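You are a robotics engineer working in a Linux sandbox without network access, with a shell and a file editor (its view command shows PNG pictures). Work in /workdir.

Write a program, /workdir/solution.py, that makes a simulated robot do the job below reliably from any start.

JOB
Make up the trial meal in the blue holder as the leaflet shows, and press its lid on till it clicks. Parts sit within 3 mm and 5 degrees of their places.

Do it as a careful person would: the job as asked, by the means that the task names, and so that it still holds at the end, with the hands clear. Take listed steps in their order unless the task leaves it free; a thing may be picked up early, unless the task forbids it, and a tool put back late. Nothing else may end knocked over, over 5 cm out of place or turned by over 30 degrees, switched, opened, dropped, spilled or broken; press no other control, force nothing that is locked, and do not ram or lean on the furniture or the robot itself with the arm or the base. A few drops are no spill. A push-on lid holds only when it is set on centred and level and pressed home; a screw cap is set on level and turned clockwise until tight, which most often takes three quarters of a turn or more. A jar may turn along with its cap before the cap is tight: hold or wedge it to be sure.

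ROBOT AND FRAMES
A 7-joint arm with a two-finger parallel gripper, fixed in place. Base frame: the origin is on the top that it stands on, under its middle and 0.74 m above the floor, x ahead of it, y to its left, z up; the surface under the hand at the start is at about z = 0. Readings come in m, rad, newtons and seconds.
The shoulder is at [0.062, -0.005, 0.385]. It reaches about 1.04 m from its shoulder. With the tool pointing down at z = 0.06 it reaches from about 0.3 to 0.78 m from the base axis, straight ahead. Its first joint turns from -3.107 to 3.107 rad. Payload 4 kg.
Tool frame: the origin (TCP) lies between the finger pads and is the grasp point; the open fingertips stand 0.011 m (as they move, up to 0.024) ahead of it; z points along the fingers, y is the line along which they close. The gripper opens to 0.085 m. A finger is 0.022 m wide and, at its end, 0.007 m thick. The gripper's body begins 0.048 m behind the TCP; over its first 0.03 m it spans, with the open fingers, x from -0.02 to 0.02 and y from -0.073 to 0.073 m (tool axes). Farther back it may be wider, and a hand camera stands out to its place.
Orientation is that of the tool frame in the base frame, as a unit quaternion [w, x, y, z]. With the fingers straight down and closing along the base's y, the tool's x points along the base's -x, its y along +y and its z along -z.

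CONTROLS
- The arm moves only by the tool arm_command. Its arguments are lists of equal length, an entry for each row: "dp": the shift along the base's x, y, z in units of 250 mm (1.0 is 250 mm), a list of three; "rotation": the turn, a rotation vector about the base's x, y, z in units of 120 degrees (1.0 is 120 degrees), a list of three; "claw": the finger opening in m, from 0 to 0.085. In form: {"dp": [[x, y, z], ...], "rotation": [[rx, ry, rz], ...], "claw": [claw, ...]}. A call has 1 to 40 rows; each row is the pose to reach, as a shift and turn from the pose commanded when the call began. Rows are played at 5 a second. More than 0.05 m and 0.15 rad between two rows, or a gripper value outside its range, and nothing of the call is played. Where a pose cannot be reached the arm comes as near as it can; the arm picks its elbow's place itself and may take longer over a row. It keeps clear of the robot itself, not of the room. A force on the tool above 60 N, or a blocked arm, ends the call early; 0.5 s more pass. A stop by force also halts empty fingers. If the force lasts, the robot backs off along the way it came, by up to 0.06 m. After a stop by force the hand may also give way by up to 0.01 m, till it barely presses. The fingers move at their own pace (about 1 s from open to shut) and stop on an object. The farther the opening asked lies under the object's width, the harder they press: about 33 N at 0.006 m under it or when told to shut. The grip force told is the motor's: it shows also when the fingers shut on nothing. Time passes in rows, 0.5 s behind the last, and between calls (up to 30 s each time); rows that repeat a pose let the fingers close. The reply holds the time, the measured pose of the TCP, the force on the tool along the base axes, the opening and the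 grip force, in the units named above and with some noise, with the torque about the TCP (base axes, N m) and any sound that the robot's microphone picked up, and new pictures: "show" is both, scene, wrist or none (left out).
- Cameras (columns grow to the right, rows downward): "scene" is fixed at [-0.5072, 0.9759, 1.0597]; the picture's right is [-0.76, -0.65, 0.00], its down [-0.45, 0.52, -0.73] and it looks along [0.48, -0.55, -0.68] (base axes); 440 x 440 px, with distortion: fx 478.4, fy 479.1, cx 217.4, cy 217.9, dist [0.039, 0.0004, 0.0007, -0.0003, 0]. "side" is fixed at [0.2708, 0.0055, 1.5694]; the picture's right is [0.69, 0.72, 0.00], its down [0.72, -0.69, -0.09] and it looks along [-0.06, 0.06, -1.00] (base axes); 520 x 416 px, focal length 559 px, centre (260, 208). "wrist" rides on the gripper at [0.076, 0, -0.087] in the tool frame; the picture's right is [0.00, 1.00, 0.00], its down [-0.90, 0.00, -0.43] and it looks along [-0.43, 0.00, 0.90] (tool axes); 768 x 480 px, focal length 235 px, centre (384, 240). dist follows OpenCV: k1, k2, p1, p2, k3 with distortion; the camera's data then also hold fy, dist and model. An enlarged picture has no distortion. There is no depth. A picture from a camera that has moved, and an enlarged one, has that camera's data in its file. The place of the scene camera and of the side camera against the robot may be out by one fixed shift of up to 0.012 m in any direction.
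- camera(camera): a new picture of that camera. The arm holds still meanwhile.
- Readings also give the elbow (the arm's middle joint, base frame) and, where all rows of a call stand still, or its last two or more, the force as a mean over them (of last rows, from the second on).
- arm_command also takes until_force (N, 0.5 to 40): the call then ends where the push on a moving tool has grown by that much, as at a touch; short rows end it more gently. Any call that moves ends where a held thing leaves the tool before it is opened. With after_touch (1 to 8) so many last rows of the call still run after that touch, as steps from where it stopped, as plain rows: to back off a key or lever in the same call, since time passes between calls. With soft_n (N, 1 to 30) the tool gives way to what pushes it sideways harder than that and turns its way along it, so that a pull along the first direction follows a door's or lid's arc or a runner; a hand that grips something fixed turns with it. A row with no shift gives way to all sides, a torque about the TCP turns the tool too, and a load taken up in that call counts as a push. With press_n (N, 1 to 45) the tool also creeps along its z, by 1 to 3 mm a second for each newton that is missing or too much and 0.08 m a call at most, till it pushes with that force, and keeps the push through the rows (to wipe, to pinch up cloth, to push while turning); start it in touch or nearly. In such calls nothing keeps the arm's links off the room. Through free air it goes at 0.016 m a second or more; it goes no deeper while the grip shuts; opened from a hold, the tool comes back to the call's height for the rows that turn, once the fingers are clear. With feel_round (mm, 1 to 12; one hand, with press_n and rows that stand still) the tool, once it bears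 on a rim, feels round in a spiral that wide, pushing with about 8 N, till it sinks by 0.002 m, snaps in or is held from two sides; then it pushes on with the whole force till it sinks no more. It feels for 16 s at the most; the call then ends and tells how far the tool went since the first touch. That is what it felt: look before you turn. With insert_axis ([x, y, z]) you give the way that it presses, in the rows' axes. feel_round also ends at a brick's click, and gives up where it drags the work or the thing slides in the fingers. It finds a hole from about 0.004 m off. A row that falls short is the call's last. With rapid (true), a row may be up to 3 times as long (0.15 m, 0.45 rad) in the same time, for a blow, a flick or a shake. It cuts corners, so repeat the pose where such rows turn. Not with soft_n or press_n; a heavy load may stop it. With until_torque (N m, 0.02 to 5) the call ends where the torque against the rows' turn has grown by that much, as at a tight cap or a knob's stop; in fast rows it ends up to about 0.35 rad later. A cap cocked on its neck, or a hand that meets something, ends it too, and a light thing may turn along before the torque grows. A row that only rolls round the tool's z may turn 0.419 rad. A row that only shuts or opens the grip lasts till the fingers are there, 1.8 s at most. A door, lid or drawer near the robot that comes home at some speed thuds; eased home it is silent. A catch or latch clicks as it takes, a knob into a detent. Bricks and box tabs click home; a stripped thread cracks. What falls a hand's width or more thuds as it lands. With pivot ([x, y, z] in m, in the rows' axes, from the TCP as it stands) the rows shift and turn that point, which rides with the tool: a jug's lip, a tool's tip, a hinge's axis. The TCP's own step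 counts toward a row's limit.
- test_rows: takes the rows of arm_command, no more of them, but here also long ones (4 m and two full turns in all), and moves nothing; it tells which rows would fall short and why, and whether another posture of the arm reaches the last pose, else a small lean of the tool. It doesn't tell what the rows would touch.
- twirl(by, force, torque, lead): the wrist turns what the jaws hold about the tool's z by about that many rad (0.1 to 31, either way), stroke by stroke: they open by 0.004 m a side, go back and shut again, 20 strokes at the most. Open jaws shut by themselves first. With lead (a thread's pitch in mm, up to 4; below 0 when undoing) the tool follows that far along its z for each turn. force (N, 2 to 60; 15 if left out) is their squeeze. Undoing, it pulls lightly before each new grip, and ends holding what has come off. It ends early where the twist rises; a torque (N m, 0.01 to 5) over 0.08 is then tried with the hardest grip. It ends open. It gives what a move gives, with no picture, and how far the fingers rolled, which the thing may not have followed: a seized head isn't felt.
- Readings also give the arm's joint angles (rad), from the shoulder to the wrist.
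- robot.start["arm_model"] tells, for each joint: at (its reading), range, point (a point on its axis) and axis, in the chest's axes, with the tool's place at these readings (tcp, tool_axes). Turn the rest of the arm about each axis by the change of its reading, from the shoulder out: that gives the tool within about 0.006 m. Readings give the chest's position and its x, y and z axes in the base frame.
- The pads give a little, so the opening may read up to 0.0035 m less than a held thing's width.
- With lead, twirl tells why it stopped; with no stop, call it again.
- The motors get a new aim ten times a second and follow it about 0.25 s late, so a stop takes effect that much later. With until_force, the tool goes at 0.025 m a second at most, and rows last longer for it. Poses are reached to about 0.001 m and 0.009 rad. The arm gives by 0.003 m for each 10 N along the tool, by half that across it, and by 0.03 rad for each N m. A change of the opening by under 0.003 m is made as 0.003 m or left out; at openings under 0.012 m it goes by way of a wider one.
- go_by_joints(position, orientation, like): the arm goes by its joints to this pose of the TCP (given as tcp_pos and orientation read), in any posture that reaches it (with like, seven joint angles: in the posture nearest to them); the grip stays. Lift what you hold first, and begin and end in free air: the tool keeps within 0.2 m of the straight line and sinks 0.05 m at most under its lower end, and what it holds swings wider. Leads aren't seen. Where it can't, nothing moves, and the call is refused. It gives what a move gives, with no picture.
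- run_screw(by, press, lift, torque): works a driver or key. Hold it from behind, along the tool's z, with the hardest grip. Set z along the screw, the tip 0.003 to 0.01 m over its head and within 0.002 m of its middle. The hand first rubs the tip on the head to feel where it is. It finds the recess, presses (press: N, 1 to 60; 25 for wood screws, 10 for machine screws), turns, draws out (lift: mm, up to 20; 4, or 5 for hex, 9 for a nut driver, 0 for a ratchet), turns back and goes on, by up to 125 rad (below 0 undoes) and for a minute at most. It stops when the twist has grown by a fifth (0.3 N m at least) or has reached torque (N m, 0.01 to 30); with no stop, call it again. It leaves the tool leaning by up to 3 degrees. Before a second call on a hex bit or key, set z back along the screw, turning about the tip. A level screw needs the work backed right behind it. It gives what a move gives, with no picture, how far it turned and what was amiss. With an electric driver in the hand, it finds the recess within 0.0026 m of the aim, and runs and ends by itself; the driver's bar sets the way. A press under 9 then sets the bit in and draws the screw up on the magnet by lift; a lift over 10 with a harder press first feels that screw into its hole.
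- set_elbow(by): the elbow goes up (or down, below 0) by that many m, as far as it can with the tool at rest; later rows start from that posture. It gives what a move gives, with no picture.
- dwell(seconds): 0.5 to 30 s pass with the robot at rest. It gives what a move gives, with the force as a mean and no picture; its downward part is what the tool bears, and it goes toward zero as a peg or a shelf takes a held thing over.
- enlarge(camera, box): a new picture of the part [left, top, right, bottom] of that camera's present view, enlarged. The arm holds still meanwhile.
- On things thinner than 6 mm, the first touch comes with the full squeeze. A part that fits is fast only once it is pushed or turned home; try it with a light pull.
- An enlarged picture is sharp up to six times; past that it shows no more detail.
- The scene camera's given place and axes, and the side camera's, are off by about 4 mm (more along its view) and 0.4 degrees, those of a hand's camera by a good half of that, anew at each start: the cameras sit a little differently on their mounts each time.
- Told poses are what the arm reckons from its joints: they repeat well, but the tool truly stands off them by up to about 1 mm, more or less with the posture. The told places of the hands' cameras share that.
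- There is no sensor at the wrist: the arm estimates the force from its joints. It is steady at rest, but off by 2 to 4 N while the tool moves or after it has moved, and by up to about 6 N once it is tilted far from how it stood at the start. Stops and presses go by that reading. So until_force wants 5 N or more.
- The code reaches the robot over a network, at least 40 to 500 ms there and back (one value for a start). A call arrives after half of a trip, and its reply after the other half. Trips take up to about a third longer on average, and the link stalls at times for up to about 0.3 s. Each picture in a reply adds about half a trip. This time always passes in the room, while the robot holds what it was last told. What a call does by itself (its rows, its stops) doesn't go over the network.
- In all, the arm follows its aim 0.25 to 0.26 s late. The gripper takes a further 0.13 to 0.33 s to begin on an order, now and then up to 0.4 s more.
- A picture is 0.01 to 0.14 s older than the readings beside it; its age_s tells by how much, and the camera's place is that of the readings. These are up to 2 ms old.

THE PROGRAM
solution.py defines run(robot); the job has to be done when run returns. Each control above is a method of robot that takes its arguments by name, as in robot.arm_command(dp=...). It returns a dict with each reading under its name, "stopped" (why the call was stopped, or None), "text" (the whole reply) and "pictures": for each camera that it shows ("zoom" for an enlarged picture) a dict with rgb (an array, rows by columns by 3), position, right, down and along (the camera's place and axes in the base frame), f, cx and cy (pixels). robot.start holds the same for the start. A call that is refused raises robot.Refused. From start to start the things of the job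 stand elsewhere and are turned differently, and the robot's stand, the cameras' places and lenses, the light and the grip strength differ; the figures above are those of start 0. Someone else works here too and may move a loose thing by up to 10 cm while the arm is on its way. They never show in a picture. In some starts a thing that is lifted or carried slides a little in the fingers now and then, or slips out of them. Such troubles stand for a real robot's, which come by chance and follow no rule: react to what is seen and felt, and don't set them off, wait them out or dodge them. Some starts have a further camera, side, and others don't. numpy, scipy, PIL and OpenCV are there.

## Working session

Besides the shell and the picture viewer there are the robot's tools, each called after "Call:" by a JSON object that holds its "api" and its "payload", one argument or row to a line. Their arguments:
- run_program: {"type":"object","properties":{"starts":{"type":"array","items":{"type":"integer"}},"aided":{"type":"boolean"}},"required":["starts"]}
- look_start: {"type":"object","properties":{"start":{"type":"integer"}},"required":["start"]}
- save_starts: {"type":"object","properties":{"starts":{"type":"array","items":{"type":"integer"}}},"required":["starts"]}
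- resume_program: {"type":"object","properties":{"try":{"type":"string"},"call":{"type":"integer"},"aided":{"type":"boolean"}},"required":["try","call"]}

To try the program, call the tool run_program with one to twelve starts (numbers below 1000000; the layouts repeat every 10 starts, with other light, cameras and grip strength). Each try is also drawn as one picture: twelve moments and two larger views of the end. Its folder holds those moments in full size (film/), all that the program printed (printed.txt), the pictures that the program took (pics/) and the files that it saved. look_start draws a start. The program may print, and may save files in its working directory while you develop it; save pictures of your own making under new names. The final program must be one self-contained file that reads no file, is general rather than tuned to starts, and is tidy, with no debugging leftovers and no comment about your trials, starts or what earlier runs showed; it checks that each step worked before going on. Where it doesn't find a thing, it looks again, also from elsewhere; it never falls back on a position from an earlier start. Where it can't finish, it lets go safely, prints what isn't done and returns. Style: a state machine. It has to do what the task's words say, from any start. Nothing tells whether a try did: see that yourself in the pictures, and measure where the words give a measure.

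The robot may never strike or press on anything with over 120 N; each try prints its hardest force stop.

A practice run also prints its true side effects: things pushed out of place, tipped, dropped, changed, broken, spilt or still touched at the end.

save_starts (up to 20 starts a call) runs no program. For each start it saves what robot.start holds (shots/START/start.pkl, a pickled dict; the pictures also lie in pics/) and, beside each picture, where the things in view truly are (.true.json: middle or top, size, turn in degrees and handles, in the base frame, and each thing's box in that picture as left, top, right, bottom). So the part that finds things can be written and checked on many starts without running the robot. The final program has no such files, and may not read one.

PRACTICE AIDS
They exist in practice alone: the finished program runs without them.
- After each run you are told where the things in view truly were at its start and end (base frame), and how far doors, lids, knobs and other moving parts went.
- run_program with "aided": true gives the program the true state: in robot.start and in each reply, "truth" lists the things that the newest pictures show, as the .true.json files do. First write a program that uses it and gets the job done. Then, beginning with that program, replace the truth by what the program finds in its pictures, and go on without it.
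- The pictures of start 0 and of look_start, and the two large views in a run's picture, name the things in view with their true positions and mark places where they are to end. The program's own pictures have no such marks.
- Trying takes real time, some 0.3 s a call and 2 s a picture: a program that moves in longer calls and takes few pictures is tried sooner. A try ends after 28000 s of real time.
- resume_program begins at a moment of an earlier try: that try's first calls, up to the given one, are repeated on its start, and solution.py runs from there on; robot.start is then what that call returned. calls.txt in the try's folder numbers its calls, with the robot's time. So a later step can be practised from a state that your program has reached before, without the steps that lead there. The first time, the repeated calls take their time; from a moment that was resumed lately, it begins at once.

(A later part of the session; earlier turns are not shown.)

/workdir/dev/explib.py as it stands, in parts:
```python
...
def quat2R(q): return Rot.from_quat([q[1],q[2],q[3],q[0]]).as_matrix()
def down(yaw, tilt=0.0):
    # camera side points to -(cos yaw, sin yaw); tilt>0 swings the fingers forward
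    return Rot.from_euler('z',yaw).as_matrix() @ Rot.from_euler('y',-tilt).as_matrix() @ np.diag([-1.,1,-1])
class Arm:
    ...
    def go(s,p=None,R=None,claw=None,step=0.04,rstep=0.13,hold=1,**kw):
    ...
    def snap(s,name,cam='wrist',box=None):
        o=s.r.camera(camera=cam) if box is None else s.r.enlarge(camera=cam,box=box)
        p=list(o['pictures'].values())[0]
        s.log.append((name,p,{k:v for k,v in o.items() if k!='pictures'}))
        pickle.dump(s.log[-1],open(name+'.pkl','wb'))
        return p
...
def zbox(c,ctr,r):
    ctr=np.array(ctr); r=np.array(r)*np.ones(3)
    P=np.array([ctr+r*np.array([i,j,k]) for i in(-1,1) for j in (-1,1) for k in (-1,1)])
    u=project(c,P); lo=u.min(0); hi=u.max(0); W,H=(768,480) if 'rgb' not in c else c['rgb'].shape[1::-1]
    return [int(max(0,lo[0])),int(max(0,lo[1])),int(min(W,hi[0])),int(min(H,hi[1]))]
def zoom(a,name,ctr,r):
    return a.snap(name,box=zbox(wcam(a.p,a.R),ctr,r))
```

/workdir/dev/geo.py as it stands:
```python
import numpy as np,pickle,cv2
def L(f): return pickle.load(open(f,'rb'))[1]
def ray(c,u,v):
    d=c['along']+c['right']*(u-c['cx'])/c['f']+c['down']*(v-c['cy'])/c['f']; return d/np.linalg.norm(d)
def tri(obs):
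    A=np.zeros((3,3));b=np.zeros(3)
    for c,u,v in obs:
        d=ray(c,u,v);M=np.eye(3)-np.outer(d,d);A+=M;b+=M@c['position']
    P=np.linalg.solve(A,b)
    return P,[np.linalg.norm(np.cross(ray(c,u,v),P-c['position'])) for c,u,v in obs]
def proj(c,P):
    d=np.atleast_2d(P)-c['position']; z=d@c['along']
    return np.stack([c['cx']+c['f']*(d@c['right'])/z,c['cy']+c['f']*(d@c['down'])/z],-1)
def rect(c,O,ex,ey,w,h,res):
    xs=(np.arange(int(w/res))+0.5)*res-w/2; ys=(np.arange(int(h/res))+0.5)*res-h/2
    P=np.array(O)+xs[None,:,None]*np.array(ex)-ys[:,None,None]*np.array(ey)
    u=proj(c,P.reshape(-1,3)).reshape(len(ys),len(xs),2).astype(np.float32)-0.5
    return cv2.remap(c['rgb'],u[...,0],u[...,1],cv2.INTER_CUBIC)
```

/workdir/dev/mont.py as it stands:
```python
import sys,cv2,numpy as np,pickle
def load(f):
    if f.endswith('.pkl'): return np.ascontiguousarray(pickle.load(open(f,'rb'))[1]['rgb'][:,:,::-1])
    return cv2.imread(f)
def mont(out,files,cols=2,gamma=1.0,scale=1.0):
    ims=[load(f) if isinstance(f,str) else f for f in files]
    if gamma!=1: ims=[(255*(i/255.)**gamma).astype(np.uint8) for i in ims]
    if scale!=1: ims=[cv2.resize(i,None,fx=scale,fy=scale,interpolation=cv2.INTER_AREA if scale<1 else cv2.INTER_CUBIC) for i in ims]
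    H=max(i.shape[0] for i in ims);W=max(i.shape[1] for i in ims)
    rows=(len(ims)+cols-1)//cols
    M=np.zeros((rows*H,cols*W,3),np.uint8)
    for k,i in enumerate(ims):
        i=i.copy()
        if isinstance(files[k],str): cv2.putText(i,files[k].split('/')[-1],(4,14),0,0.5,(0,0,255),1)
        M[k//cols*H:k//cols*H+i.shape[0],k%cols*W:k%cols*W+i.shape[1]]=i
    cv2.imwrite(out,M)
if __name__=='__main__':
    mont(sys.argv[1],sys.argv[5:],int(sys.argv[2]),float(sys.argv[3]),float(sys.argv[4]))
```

```bash
cd /workdir; python3 -c "
import sys; sys.path.insert(0,'dev')
from geo import *
from mont import mont
d='runs/004_start3/'
c=[L(d+f'tray{i}.pkl') for i in range(6)]
O=np.array([0.31452947,0.4270193,0.036]);ex=np.array([-0.99914,-0.04146,0]);ey=np.cross([0,0,1],ex)
ims=[]
for i,z in [(0,0),(0,-0.033)]:
    im=rect(c[i],O+[0,0,z],ex,ey,0.23,0.14,0.00015)[:,:,::-1].copy()
    im=(255*(im/255.)**0.5).astype(np.uint8)
    for u in range(-110,111,10):
        x=int((u+115)/0.15); cv2.line(im,(x,455),(x,478),(0,0,255),1); cv2.putText(im,str(u),(x-10,450),0,0.4,(0,0,255))
    for v in range(-60,61,10):
        y=int((70-v)/0.15); cv2.line(im,(960,y),(980,y),(0,0,255),1); cv2.putText(im,str(v),(985,y+4),0,0.4,(0,0,255))
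    ims.append(im)
mont('v/a.png',ims,1)
"
cat >> dev/explib.py <<'EOF'
class Kin:
    def __init__(s,start):
        m=start['arm_model']; s.q0=np.array(m['at']); s.lim=np.array(m['range'])
        C=np.array(start['chest axes']).T; o=np.array(start['chest position'])
        s.pt=np.array(m['point'])@C.T+o; s.ax=np.array(m['axis'])@C.T; s.ax/=np.linalg.norm(s.ax,axis=1)[:,None]
        s.tcp=np.array(start['tcp_pos']); s.R0=quat2R(start['orientation'])
    def fk(s,q):
        R=np.eye(3);t=np.zeros(3);P=[];A=[]
        for i in range(7):
            P.append(R@s.pt[i]+t);A.append(R@s.ax[i])
            r=Rot.from_rotvec(s.ax[i]*(q[i]-s.q0[i])).as_matrix()
            t=t+R@(s.pt[i]-r@s.pt[i]);R=R@r
        return R@s.tcp+t,R@s.R0,np.array(P),np.array(A)
    def ik(s,p,R):
        w=p-R[:,2]*0.3095-s.pt[1]*[1,0,1]
        q=np.array([np.arctan2(w[1],w[0]),0.6,0,1.5,0,1.0,0.])
        _,R1,_,_=s.fk(q); d=R1.T@R; q[6]=-np.arctan2(d[1,0],d[0,0])
        for it in range(60):
            p1,R1,P,A=s.fk(q)
            e=np.r_[p-p1,Rot.from_matrix(R@R1.T).as_rotvec()*0.3]
            if np.linalg.norm(e)<1e-4: break
            J=np.vstack([np.cross(A,p1-P).T,A.T*0.3]); J[:,2]=0
            dq=J.T@np.linalg.solve(J@J.T+1e-4*np.eye(6),e); q=q+dq*min(1,0.5/np.abs(dq).max())
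        q=(q+np.pi)%(2*np.pi)-np.pi
        return q,np.linalg.norm(e)<1e-3 and np.all(q>s.lim[:,0]) and np.all(q<s.lim[:,1])
def R2quat(R):
    x,y,z,w=Rot.from_matrix(R).as_quat(); return [w,x,y,z]
def jgo(a,p,R):
    if not hasattr(a,'k'): a.k=Kin(a.r.start)
    p=np.array(p,float); q,ok=a.k.ik(p,R)
    t0=a.last['time_s']
    try: o=a.r.go_by_joints(position=p.tolist(),orientation=R2quat(R),like=q.tolist())
    except a.r.Refused as e:
        print('REFUSED',p,q.round(2),ok,e); return None
    a.last=o; a.p=p; a.R=R
    print('jgo',p,ok,q.round(2),o['joint angles'],'err',np.round((np.array(o['tcp_pos'])-p)*1000,1),np.round(np.degrees(Rot.from_matrix(quat2R(o['orientation'])@R.T).as_rotvec()),2),'dt',round(o['time_s']-t0,1),o['stopped'])
    return o
EOF
python3 -c "
import sys; sys.path.insert(0,'dev')
from explib import *
s=pickle.load(open('shots/3/start.pkl','rb'))
k=Kin(s)
for p,y,t in [([0.286,0.3764,0.2935],0,0),([0.3,0.0,0.1],np.pi,0),([0.3,0.0,0.1],np.pi/2,0),([0.06,-0.16,0.03],np.pi/2,0.5),([0.815,0.319,0.02],0.4+np.pi,-0.5)]:
    print(k.ik(np.array(p),down(y,t)))
print(k.fk(np.zeros(7)))
"
```

```text
(array([1.02742193e+00, 4.20743811e-01, 0.00000000e+00, 1.70550980e+00,
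       1.43707207e-04, 1.01518982e+00, 2.11500902e+00]), np.True_)
(array([-4.41764904e-03,  6.34136690e-01,  0.00000000e+00,  2.53652661e+00,
       -4.20386618e-05, -2.92690756e-02,  5.41997350e-03]), np.False_)
(array([-5.55267822e-03,  6.34143662e-01,  0.00000000e+00,  2.53669360e+00,
       -5.27465412e-04, -2.95431776e-02, -1.56375761e+00]), np.False_)
(array([-1.57423422e+00,  9.98527539e-01,  0.00000000e+00,  2.28767944e+00,
        5.29547468e-03,  3.55205995e-01, -1.05643297e-03]), np.True_)
(array([ 0.39830534,  1.36807121,  0.        ,  0.80375996, -0.00212574,
        0.46953496,  0.00431384]), np.True_)
(array([6.01393371e-02, 1.18527431e-03, 1.42964209e+00]), array([[-9.99999958e-01,  2.24705454e-04,  1.81019605e-04],
       [-2.24698642e-04, -9.99999974e-01,  3.76491235e-05],
       [ 1.81028061e-04,  3.76084471e-05,  9.99999983e-01]]), array([[ 5.99000000e-02, -1.24000000e-04,  2.56600000e-01],
       [ 5.98984040e-02, -5.54433229e-03,  3.84900000e-01],
       [ 5.98881284e-02, -1.18442838e-02,  5.95276452e-01],
       [ 5.99510745e-02, -5.48278759e-03,  8.05666610e-01],
       [ 5.99845619e-02,  8.48129744e-04,  1.01405556e+00],
       [ 5.99471518e-02,  1.03994980e-03,  1.11994216e+00],
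       [ 5.99641705e-02,  1.29420703e-03,  1.28744212e+00]]), array([[ 0.00000000e+00,  0.00000000e+00,  1.00000000e+00],
       [ 4.25433662e-04,  9.99999910e-01,  0.00000000e+00],
       [-2.19561977e-05, -1.00069485e-06, -1.00000000e+00],
       [ 3.72669287e-04,  9.99999930e-01, -3.59395702e-05],
       [-1.24810895e-04, -8.52400698e-05, -9.99999989e-01],
       [ 3.79433215e-04,  9.99999925e-01, -8.30574279e-05],
       [-1.80957134e-04, -1.37649111e-04, -9.99999974e-01]]))
```

View /workdir/v/a.png

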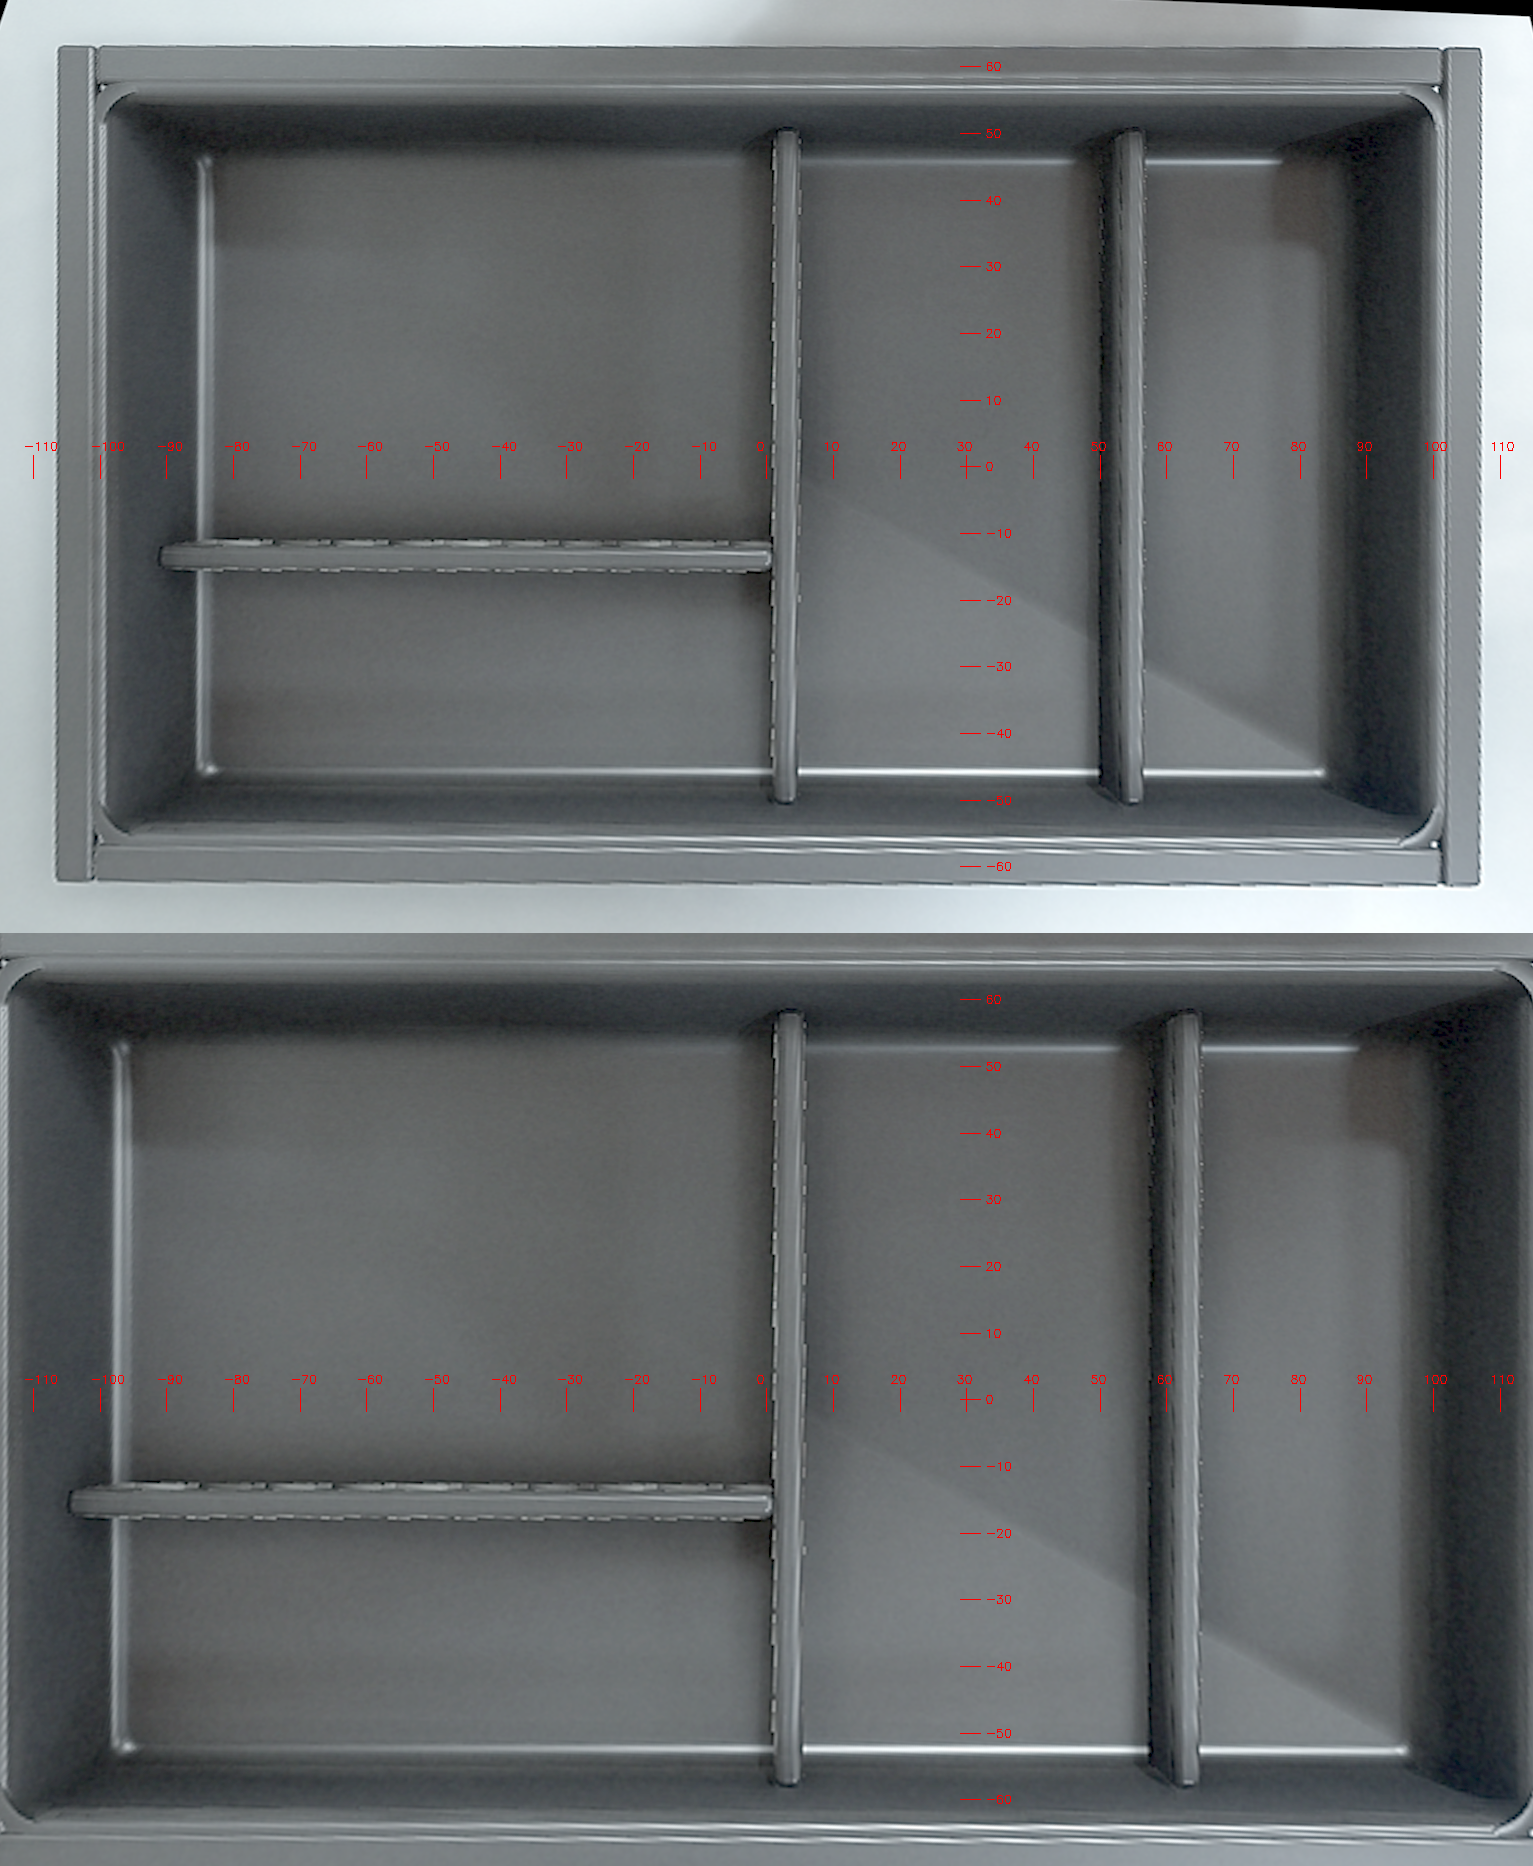

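```bash
cd /workdir; cat > dev/top.py <<'EOF'
import sys; sys.path.insert(0,'dev')
from geo import *
from mont import mont
ims=[]
for i in range(10):
    s=pickle.load(open(f'shots/{i}/start.pkl','rb'))
    c=s['pictures']['side']; s2=pickle.load(open(f'shots/{i+10}/start.pkl','rb'))
    im=rect(c,[0.35,0.1,0.01],[0,-1,0],[1,0,0],1.5,1.1,0.003)[:,:,::-1].copy()
    px=lambda x,y:(int((0.85-y)/0.003),int((0.9-x)/0.003))
    cv2.circle(im,px(0.06,0),81,(0,0,255),1); cv2.circle(im,px(0.06,0),243,(0,0,255),1); cv2.circle(im,px(0.06,0),2,(0,0,255),1)
    cv2.putText(im,str(i),(5,20),0,0.7,(0,0,255),2)
    ims.append(im)
    for nm,c in (('scene',s['pictures']['scene']),('scene',s2['pictures']['scene'])):
        r=rect(c,[0.35,0.1,0.015],[1,0,0],[0,1,0],0.6,0.8,0.002).astype(int)
        m=((r[...,2]>r[...,0]*1.8+10)&(r[...,2]>r[...,1]*1.3)).astype(np.uint8)
        n,l,st,ce=cv2.connectedComponentsWithStats(m); k=1+np.argmax(st[1:,4])
        yx=np.argwhere(l==k); P=np.c_[0.05+yx[:,1]*0.002,0.5-yx[:,0]*0.002].astype(np.float32)
        (x,y),(w,h),a=cv2.minAreaRect(P); print(i,round(x,3),round(y,3),round(w,3),round(h,3),round(a,1),'r',round(np.hypot(x-0.06,y),3))
mont('v/a.png',ims,4)
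EOF
python3 dev/top.py
```

```text
0 0.234 0.199 0.164 0.25 -0.0 r 0.264
0 0.25 0.201 0.242 0.156 90.0 r 0.277
1 0.316 -0.016 0.257 0.154 45.0 r 0.256
1 0.305 -0.026 0.256 0.154 45.0 r 0.246
2 0.24 0.189 0.262 0.16 90.0 r 0.261
2 0.245 0.211 0.154 0.25 0.0 r 0.281
3 0.243 0.198 0.264 0.15 90.0 r 0.27
3 0.242 0.189 0.258 0.148 90.0 r 0.262
4 0.248 0.166 0.272 0.156 90.0 r 0.251
4 0.24 0.155 0.25 0.152 90.0 r 0.238
5 0.377 0.033 0.255 0.16 45.0 r 0.319
5 0.388 0.039 0.25 0.153 45.0 r 0.33
6 0.366 0.03 0.257 0.16 44.6 r 0.307
6 0.385 0.046 0.243 0.154 45.0 r 0.329
7 0.317 -0.028 0.247 0.154 45.0 r 0.259
7 0.298 -0.023 0.245 0.153 45.0 r 0.239
8 0.23 0.148 0.264 0.152 90.0 r 0.225
8 0.224 0.142 0.264 0.164 90.0 r 0.217
9 0.374 0.042 0.25 0.153 45.0 r 0.317
9 0.373 0.041 0.239 0.15 45.0 r 0.315
```

View /workdir/v/a.png

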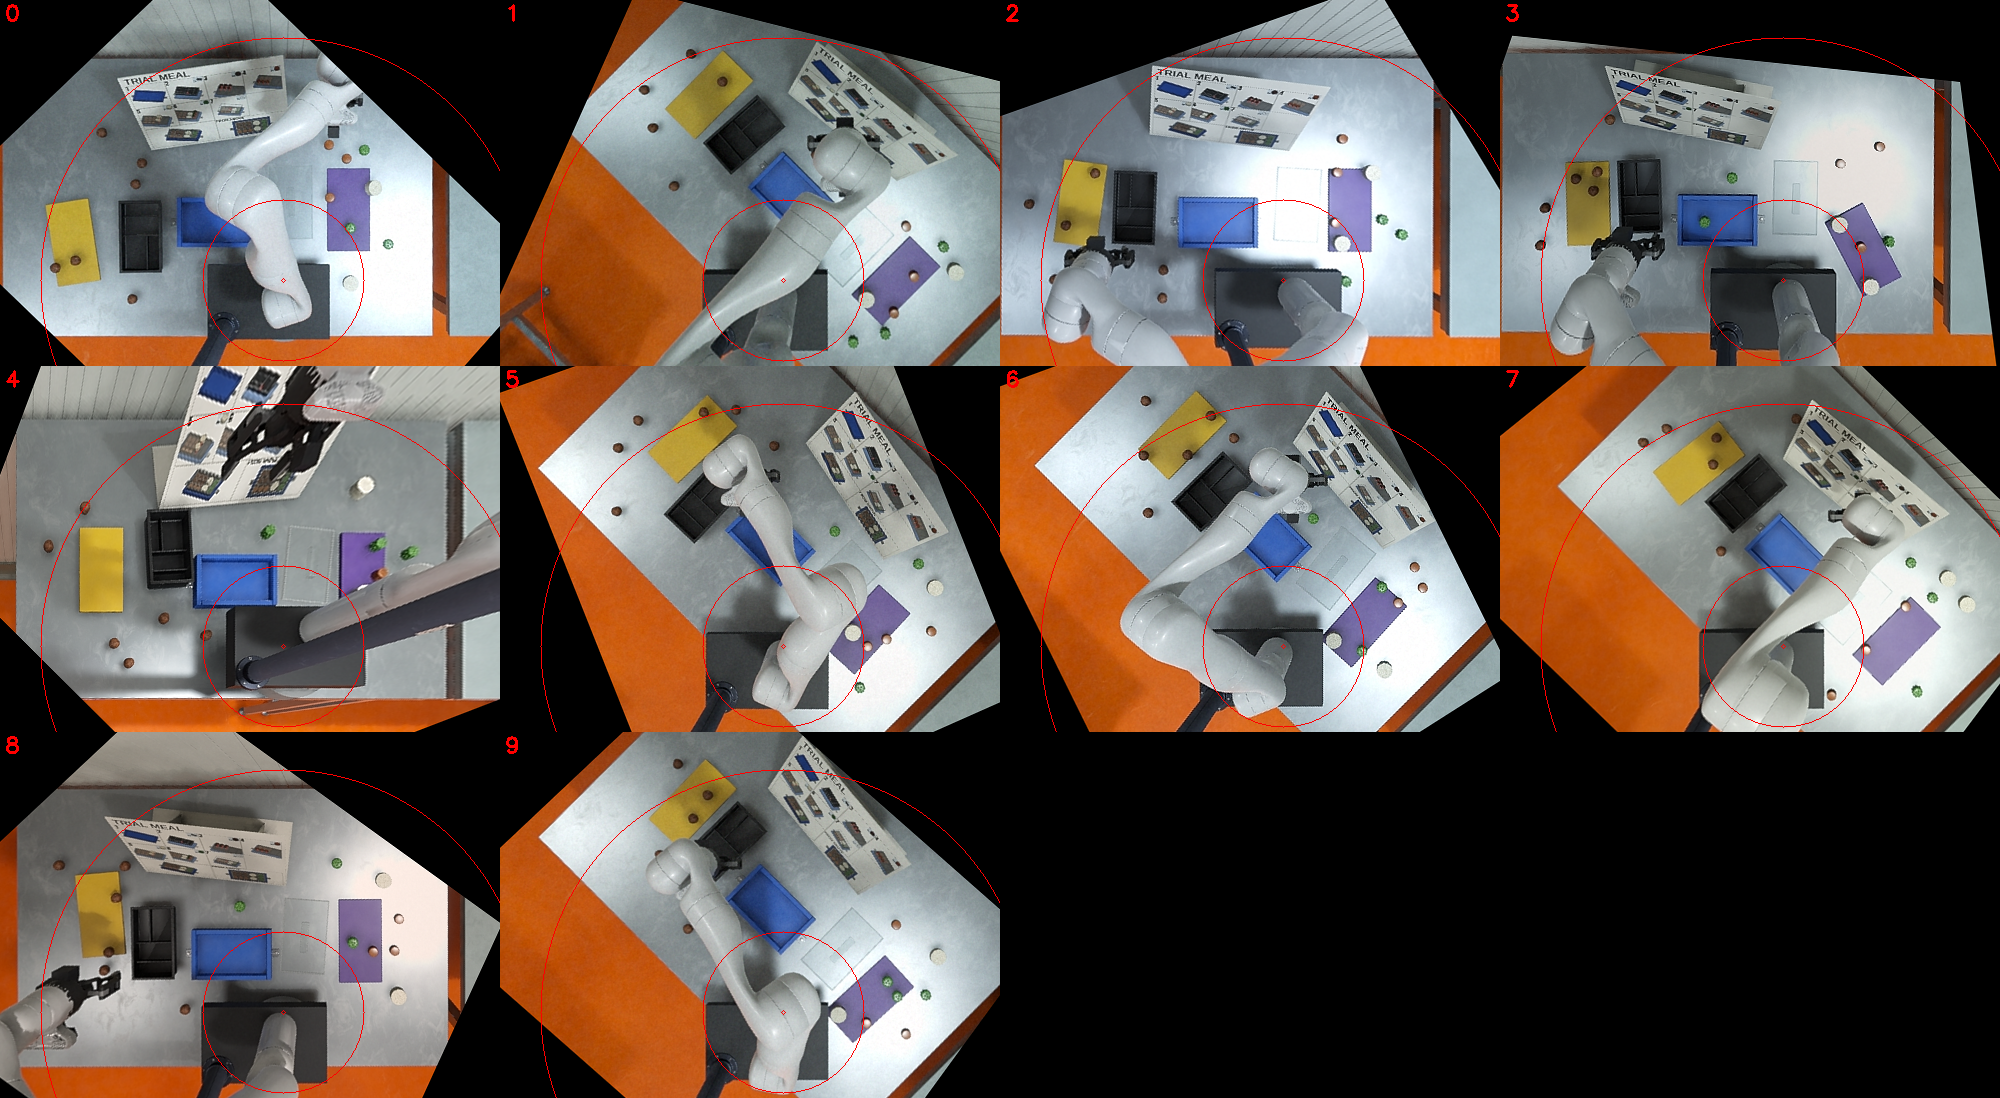

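```bash
cd /workdir; cat dev/explib.py > solution.py; cat >> solution.py <<'EOF'
def run(robot):
    a=Arm(robot); pi=np.pi
    H=np.array([0.24,0.16,0.01]); k=0
    for yaw,p in [(pi,[0.27,0.16,0.22]),(pi,[0.30,0.26,0.13]),(pi*1.5,[0.28,0.22,0.16]),(pi*1.25,[0.30,0.22,0.08])]:
        jgo(a,p,down(yaw,-0.1))
        zoom(a,f'holder{k}',H,[0.08,0.14,0.015]); k+=1
    a.go(a.p+[0,0,0.15])
    jgo(a,[0.42,0.10,0.25],down(-0.25,0.6))
    a.snap('leaf')
    for i,b in enumerate([[184,20,584,300],[224,40,384,140],[284,40,444,140],[224,90,384,190],[284,90,444,190]]):
        a.snap(f'leafz{i}',box=b)
    a.go([0.36,0.05,0.3])
    L=np.array([0.294,-0.075,0.012]); k=0
    for yaw,p in [(pi,[0.31,-0.075,0.2]),(pi,[0.33,0.02,0.1]),(pi/2,[0.31,-0.04,0.1]),(-pi/2,[0.32,-0.12,0.12])]:
        jgo(a,p,down(yaw,0))
        zoom(a,f'lid{k}',L,[0.12,0.075,0.015]); k+=1
    jgo(a,[0.33,-0.33,0.08],down(pi/2,0)); 
    zoom(a,'pea',[0.326,-0.371,0.011],0.02); zoom(a,'gravy',[0.236,-0.379,0.01],0.02)
    jgo(a,[0.516,-0.226,0.07],down(pi,0)); zoom(a,'rice',[0.516,-0.226,0.012],0.03)
    a.go([0.45,-0.226,0.07]); zoom(a,'rice2',[0.516,-0.226,0.012],0.03)
    a.go([0.4,-0.226,0.3])
    sc=robot.start['pictures']['scene']
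    P=sc['position']+0.36*sc['along']; P[2]+=0.03
    d=P-sc['position']; yaw=np.arctan2(d[1],d[0]); el=np.arctan2(-d[2],np.hypot(d[0],d[1]))
    for j,(y,t) in enumerate([(yaw,-el),(yaw+pi,el)]):
        jgo(a,P,down(y,t))
        for w in ([0.085,0.06,0.048,0.03,0.015,0.0] if j==0 else [0.03]):
            a.go(claw=w,hold=8)
            a.snap(f'grip{j}_{int(w*1000)}','scene',zbox(sc,a.p,0.045))
            if j==0: a.snap(f'gripw_{int(w*1000)}',box=[274,220,494,360])
    R=down(yaw,-el)@Rot.from_euler('z',pi/2).as_matrix()
    jgo(a,P,R); a.snap('gripside','scene',zbox(sc,a.p-R[:,2]*0.05,0.09))
    a.snap('gripside2','scene',zbox(sc,a.p,0.04))
    a.snap('all','scene')
    jgo(a,[0.3,0.3,0.35],down(pi*1.25,0))
    jgo(a,[0.13,0.362,0.07],down(pi*1.5,0)); zoom(a,'ball',[0.13,0.362,0.015],0.02)
    a.go([0.13,0.30,0.10]); zoom(a,'ball2',[0.13,0.362,0.015],0.02)
    a.snap('base')
    a.go([0.2,0.35,0.25]); a.snap('base2')
EOF
```

```text
(no output)
```

Call:
{"api": "run_program", "payload": {
  "starts": [4],
  "aided": true
}}

```text
start 4: the program ran to its end; ended at 137 s after 67 calls; force stops 0; side effects: none; picture: runs/005_start4/film.png
truly, at the start (base frame, m): four-part tray middle [0.327, 0.353, 0.019], turned -177.0 degrees; frozen meatball middle [0.079, 0.238, 0.015], turned -179.0 degrees; frozen meatball middle [-0.003, 0.465, 0.015], turned 32.0 degrees; frozen meatball middle [0.342, 0.703, 0.015], turned 86.0 degrees; frozen meatball middle [0.454, 0.595, 0.015], turned 158.0 degrees; frozen meatball middle [0.13, 0.362, 0.015], turned 72.0 degrees; frozen meatball middle [0.055, 0.509, 0.015], turned 114.0 degrees; gravy pellet middle [0.21, -0.288, 0.02], turned 18.0 degrees; gravy pellet middle [0.236, -0.379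, 0.01], turned -77.0 degrees; gravy pellet middle [0.257, -0.271, 0.02], turned 89.0 degrees; rice portion middle [0.516, -0.226, 0.012], turned -51.0 degrees; rice portion middle [0.195, -0.212, 0.022], turned -124.0 degrees; pea portion middle [0.326, -0.371, 0.011], turned 70.0 degrees; pea portion middle [0.342, -0.263, 0.021], turned -51.0 degrees; pea portion middle [0.387, 0.051, 0.011], turned 107.0 degrees; clear lid middle [0.294, -0.075, 0.013], turned -6.0 degrees
truly, at the end (base frame, m): four-part tray middle [0.327, 0.353, 0.019], turned -177.0 degrees; frozen meatball middle [0.079, 0.238, 0.015], turned -179.0 degrees; frozen meatball middle [-0.003, 0.465, 0.015], turned 32.0 degrees; frozen meatball middle [0.342, 0.703, 0.015], turned 86.0 degrees; frozen meatball middle [0.454, 0.595, 0.015], turned 158.0 degrees; frozen meatball middle [0.13, 0.362, 0.015], turned 72.0 degrees; frozen meatball middle [0.055, 0.509, 0.015], turned 114.0 degrees; gravy pellet middle [0.21, -0.288, 0.02], turned 18.0 degrees; gravy pellet middle [0.236, -0.379, 0.01], turned -77.0 degrees; gravy pellet middle [0.257, -0.271, 0.02], turned 89.0 degrees; rice portion middle [0.516, -0.226, 0.012], turned -51.0 degrees; rice portion middle [0.195, -0.212, 0.022], turned -124.0 degrees; pea portion middle [0.326, -0.371, 0.011], turned 70.0 degrees; pea portion middle [0.342, -0.263, 0.021], turned -51.0 degrees; pea portion middle [0.387, 0.051, 0.011], turned 107.0 degrees; clear lid middle [0.294, -0.075, 0.013], turned -6.0 degrees
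 -0.1] rot [0. 0. 0.] q [-0.613, 0.351, -0.03, 1.794, 0.014, 0.997, 0.576] F [0.7, -0.5, -0.3] w 0.0852 0.1 t 74.1
jgo [ 0.39592  -0.426352  0.524096] True [-0.81  0.11  0.    1.56  0.23  0.85 -0.38] [-0.752, 0.112, 0.068, 1.559, 0.206, 0.85, -0.36] err [-0.  -0.2  0.3] [ 0.05 -0.06  0.  ] dt 3.5 None
at [ 0.3959 -0.4264  0.5241] err mm [ 0.1 -0.2  0. ] rot [0.22 0.01 0.07] q [-0.752, 0.113, 0.068, 1.56, 0.206, 0.85, -0.36] F [0.6, -1.1, -1.2] w 0.0852 0.0 t 80.0
at [ 0.3959 -0.4264  0.5241] err mm [ 0.1 -0.2  0. ] rot [0.22 0.01 0.07] q [-0.752, 0.113, 0.068, 1.56, 0.206, 0.85, -0.36] F [0.5, -1.3, -1.3] w 0.0604 0.0 t 83.7
at [ 0.3959 -0.4264  0.5241] err mm [-0.  -0.2 -0.1] rot [0.22 0.01 0.07] q [-0.752, 0.113, 0.068, 1.56, 0.206, 0.85, -0.36] F [0.6, -1.2, -1.3] w 0.0484 0.1 t 86.8
at [ 0.3959 -0.4264  0.5241] err mm [-0.  -0.2  0. ] rot [0.22 0.01 0.07] q [-0.752, 0.113, 0.068, 1.56, 0.206, 0.85, -0.36] F [0.5, -1.1, -1.1] w 0.0304 0.1 t 89.9
at [ 0.3959 -0.4264  0.5241] err mm [-0.  -0.2 -0.1] rot [0.22 0.01 0.07] q [-0.752, 0.113, 0.068, 1.56, 0.206, 0.85, -0.36] F [0.6, -1.3, -1.1] w 0.0152 0.1 t 93.0
at [ 0.3959 -0.4264  0.5241] err mm [-0.  -0.2 -0.1] rot [0.22 0.01 0.07] q [-0.752, 0.113, 0.068, 1.56, 0.206, 0.85, -0.36] F [0.8, -1.2, -1.2] w 0.0 27.3 t 96.3
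jgo [ 0.39592  -0.426352  0.524096] True [-0.81  0.11  0.    1.56  0.23  0.85  2.76] [-0.815, 0.113, 0.0, 1.56, 0.216, 0.846, 2.773] err [ 0.1 -0.1  0.1] [ 0.06 -0.19  0.15] dt 10.2 None
at [ 0.3959 -0.4264  0.5241] err mm [0.4 0.1 0. ] rot [-0.07  0.02  0.07] q [-0.81, 0.113, 0.0, 1.56, 0.227, 0.85, 2.765] F [-1.7, -1.4, 0.3] w 0.03 0.1 t 109.5
jgo [ 0.39592  -0.426352  0.524096] True [-0.81  0.11  0.    1.56  0.23  0.85 -1.95] [-0.733, 0.112, 0.084, 1.564, 0.216, 0.846, -1.943] err [ 0.2 -0.  -0.1] [-0.24 -0.01 -0.14] dt 14.5 None
jgo [0.3  0.3  0.35] True [ 0.89  0.24  0.    1.77 -0.    1.13 -0.11] [0.838, 0.244, -0.072, 1.765, 0.021, 1.138, -0.133] err [-0.1 -0.3  0.4] [-0.41  0.08 -0.23] dt 6.4 None
jgo [0.13  0.362 0.07 ] True [ 1.38  0.78  0.    2.13 -0.    0.24  0.2 ] [1.361, 0.778, -0.021, 2.128, 0.065, 0.237, 0.129] err [-0.4 -0.8 -0.6] [-0.16  0.   -0.16] dt 3.4 None
at [0.13 0.3  0.1 ] err mm [-0.2 -0.2  0.3] rot [ 0.    0.   -0.16] q [1.319, 0.651, -0.024, 2.321, 0.084, 0.169, 0.147] F [0.7, -0.1, -0.1] w 0.03 0.0 t 135.2
at [0.2  0.35 0.25] err mm [-0.1 -0.3  0.2] rot [ 0.    0.16 -0.16] q [1.145, 0.368, -0.054, 1.97, 0.024, 0.805, 0.354] F [1.3, -1.7, 1.3] w 0.03 0.0 t 137.3
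```

```bash
cd /workdir; d=runs/005_start4; head -20 $d/printed.txt; python3 dev/mont.py v/a.png 2 1 1 $d/holder*.pkl $d/leaf.pkl $d/leafz[0-2].pkl;  python3 dev/mont.py v/b.png 4 0.6 1 $d/grip0*.pkl $d/grip1*.pkl $d/gripside*.pkl $d/all.pkl; python3 dev/mont.py v/c.png 3 1 0.8 $d/lid*.pkl $d/pea.pkl $d/gravy.pkl $d/rice*.pkl $d/ball*.pkl $d/base*.pkl
```

```text
jgo [0.27 0.16 0.22] True [ 0.72  0.19  0.    2.41  0.15  0.47 -0.85] [0.73, 0.188, 0.01, 2.414, 0.136, 0.469, -0.836] err [-0.1 -0.1  0.3] [-0.01  0.11  0.23] dt 9.2 None
jgo [0.3  0.26 0.13] True [ 0.89  0.58  0.    2.23  0.29  0.28 -1.17] [0.92, 0.585, 0.037, 2.232, 0.227, 0.265, -1.107] err [-0.6  0.  -0.6] [-0.   -0.23  0.  ] dt 1.9 None
jgo [0.28 0.22 0.16] True [ 0.71  0.45  0.    2.34 -0.27  0.29  1.12] [0.681, 0.454, -0.033, 2.34, -0.22, 0.291, 1.066] err [-0.2  0.4 -0.5] [-0.05  0.18 -0.32] dt 7.3 None
jgo [0.3  0.22 0.08] True [ 0.73  0.72  0.    2.37  0.13 -0.04 -0.08] [0.719, 0.719, -0.017, 2.365, -0.136, -0.038, 0.19] err [-0.2 -0.4 -0.2] [-0.06  0.12 -0.14] dt 4.3 None
at [0.3  0.22 0.23] err mm [ 0.3 -0.7  0.5] rot [-0.06  0.12 -0.14] q [0.819, 0.258, 0.106, 2.248, -0.068, 0.539, 0.124] F [0.6, -1.6, -0.6] w 0.0852 0.0 t 24.5
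jgo [0.42 0.1  0.25] True [0.64 0.26 0.   2.45 1.52 0.46 0.83] [0.651, 0.26, 0.016, 2.456, 1.532, 0.449, 0.817] err [-0.5 -0.1 -0.4] [ 0.23 -0.   -0.03] dt 5.4 None
at [0.36 0.05 0.3 ] err mm [ 0.  -0.3  0.5] rot [ 0.13  0.01 -0.07] q [-0.906, 0.358, -1.798, 2.532, 1.307, 0.92, 1.047] F [0.2, 0.1, -1.1] w 0.0852 0.0 t 35.1
jgo [ 0.31  -0.075  0.2  ] True [-0.3   0.28  0.    2.38 -0.    0.48  0.3 ] [-0.318, 0.283, -0.024, 2.384, 0.012, 0.475, 0.286] err [-0.3  0.  -0.2] [-0.   -0.11  0.23] dt 5.3 None
jgo [0.33 0.02 0.1 ] True [ 0.07  0.64  0.    2.44 -0.01  0.07 -0.06] [0.075, 0.635, 0.007, 2.44, -0.051, 0.066, -0.014] err [ 0.1 -0.3  0. ] [-0.11  0.    0.23] dt 2.1 None
jgo [ 0.31 -0.04  0.1 ] True [-0.16  0.63  0.    2.5   0.    0.01 -1.41] [-0.169, 0.635, -0.003, 2.498, -0.185, 0.007, -1.216] err [ 0.3  0.4 -0.4] [ 0.24 -0.08  0.16] dt 4.9 None
jgo [ 0.32 -0.12  0.12] True [-0.44  0.57  0.    2.38 -0.    0.19  2.01] [-0.456, 0.576, -0.023, 2.379, 0.052, 0.19, 1.953] err [ 0.1  0.1 -0.3] [ 0.24  0.08 -0.16] dt 10.2 None
jgo [ 0.33 -0.33  0.08] True [-0.89  0.8   0.    1.94 -0.    0.41 -0.68] [-0.869, 0.798, 0.026, 1.936, -0.045, 0.407, -0.637] err [-0.3 -0.2  0.5] [-0.16  0.    0.08] dt 8.6 None
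jgo [ 0.516 -0.226  0.07 ] True [-0.46  0.92  0.    1.64 -0.    0.59  0.46] [-0.464, 0.918, -0.002, 1.632, 0.005, 0.593, 0.459] err [ 0.  -0.1  0. ] [0.   0.11 0.  ] dt 4.3 None
at [ 0.45  -0.226  0.07 ] err mm [-0.6  0.1  0.3] rot [0.   0.11 0.  ] q [-0.536, 0.848, -0.012, 1.848, 0.021, 0.447, 0.508] F [0.1, -1.5, 2.0] w 0.0852 0.2 t 71.9
at [ 0.4   -0.226  0.3  ] err mm [-0.1 -0.1 -0.1] rot [0. 0. 0.] q [-0.613, 0.351, -0.03, 1.794, 0.014, 0.997, 0.576] F [0.7, -0.5, -0.3] w 0.0852 0.1 t 74.1
jgo [ 0.39592  -0.426352  0.524096] True [-0.81  0.11  0.    1.56  0.23  0.85 -0.38] [-0.752, 0.112, 0.068, 1.559, 0.206, 0.85, -0.36] err [-0.  -0.2  0.3] [ 0.05 -0.06  0.  ] dt 3.5 None
at [ 0.3959 -0.4264  0.5241] err mm [ 0.1 -0.2  0. ] rot [0.22 0.01 0.07] q [-0.752, 0.113, 0.068, 1.56, 0.206, 0.85, -0.36] F [0.6, -1.1, -1.2] w 0.0852 0.0 t 80.0
at [ 0.3959 -0.4264  0.5241] err mm [ 0.1 -0.2  0. ] rot [0.22 0.01 0.07] q [-0.752, 0.113, 0.068, 1.56, 0.206, 0.85, -0.36] F [0.5, -1.3, -1.3] w 0.0604 0.0 t 83.7
at [ 0.3959 -0.4264  0.5241] err mm [-0.  -0.2 -0.1] rot [0.22 0.01 0.07] q [-0.752, 0.113, 0.068, 1.56, 0.206, 0.85, -0.36] F [0.6, -1.2, -1.3] w 0.0484 0.1 t 86.8
at [ 0.3959 -0.4264  0.5241] err mm [-0.  -0.2  0. ] rot [0.22 0.01 0.07] q [-0.752, 0.113, 0.068, 1.56, 0.206, 0.85, -0.36] F [0.5, -1.1, -1.1] w 0.0304 0.1 t 89.9
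```

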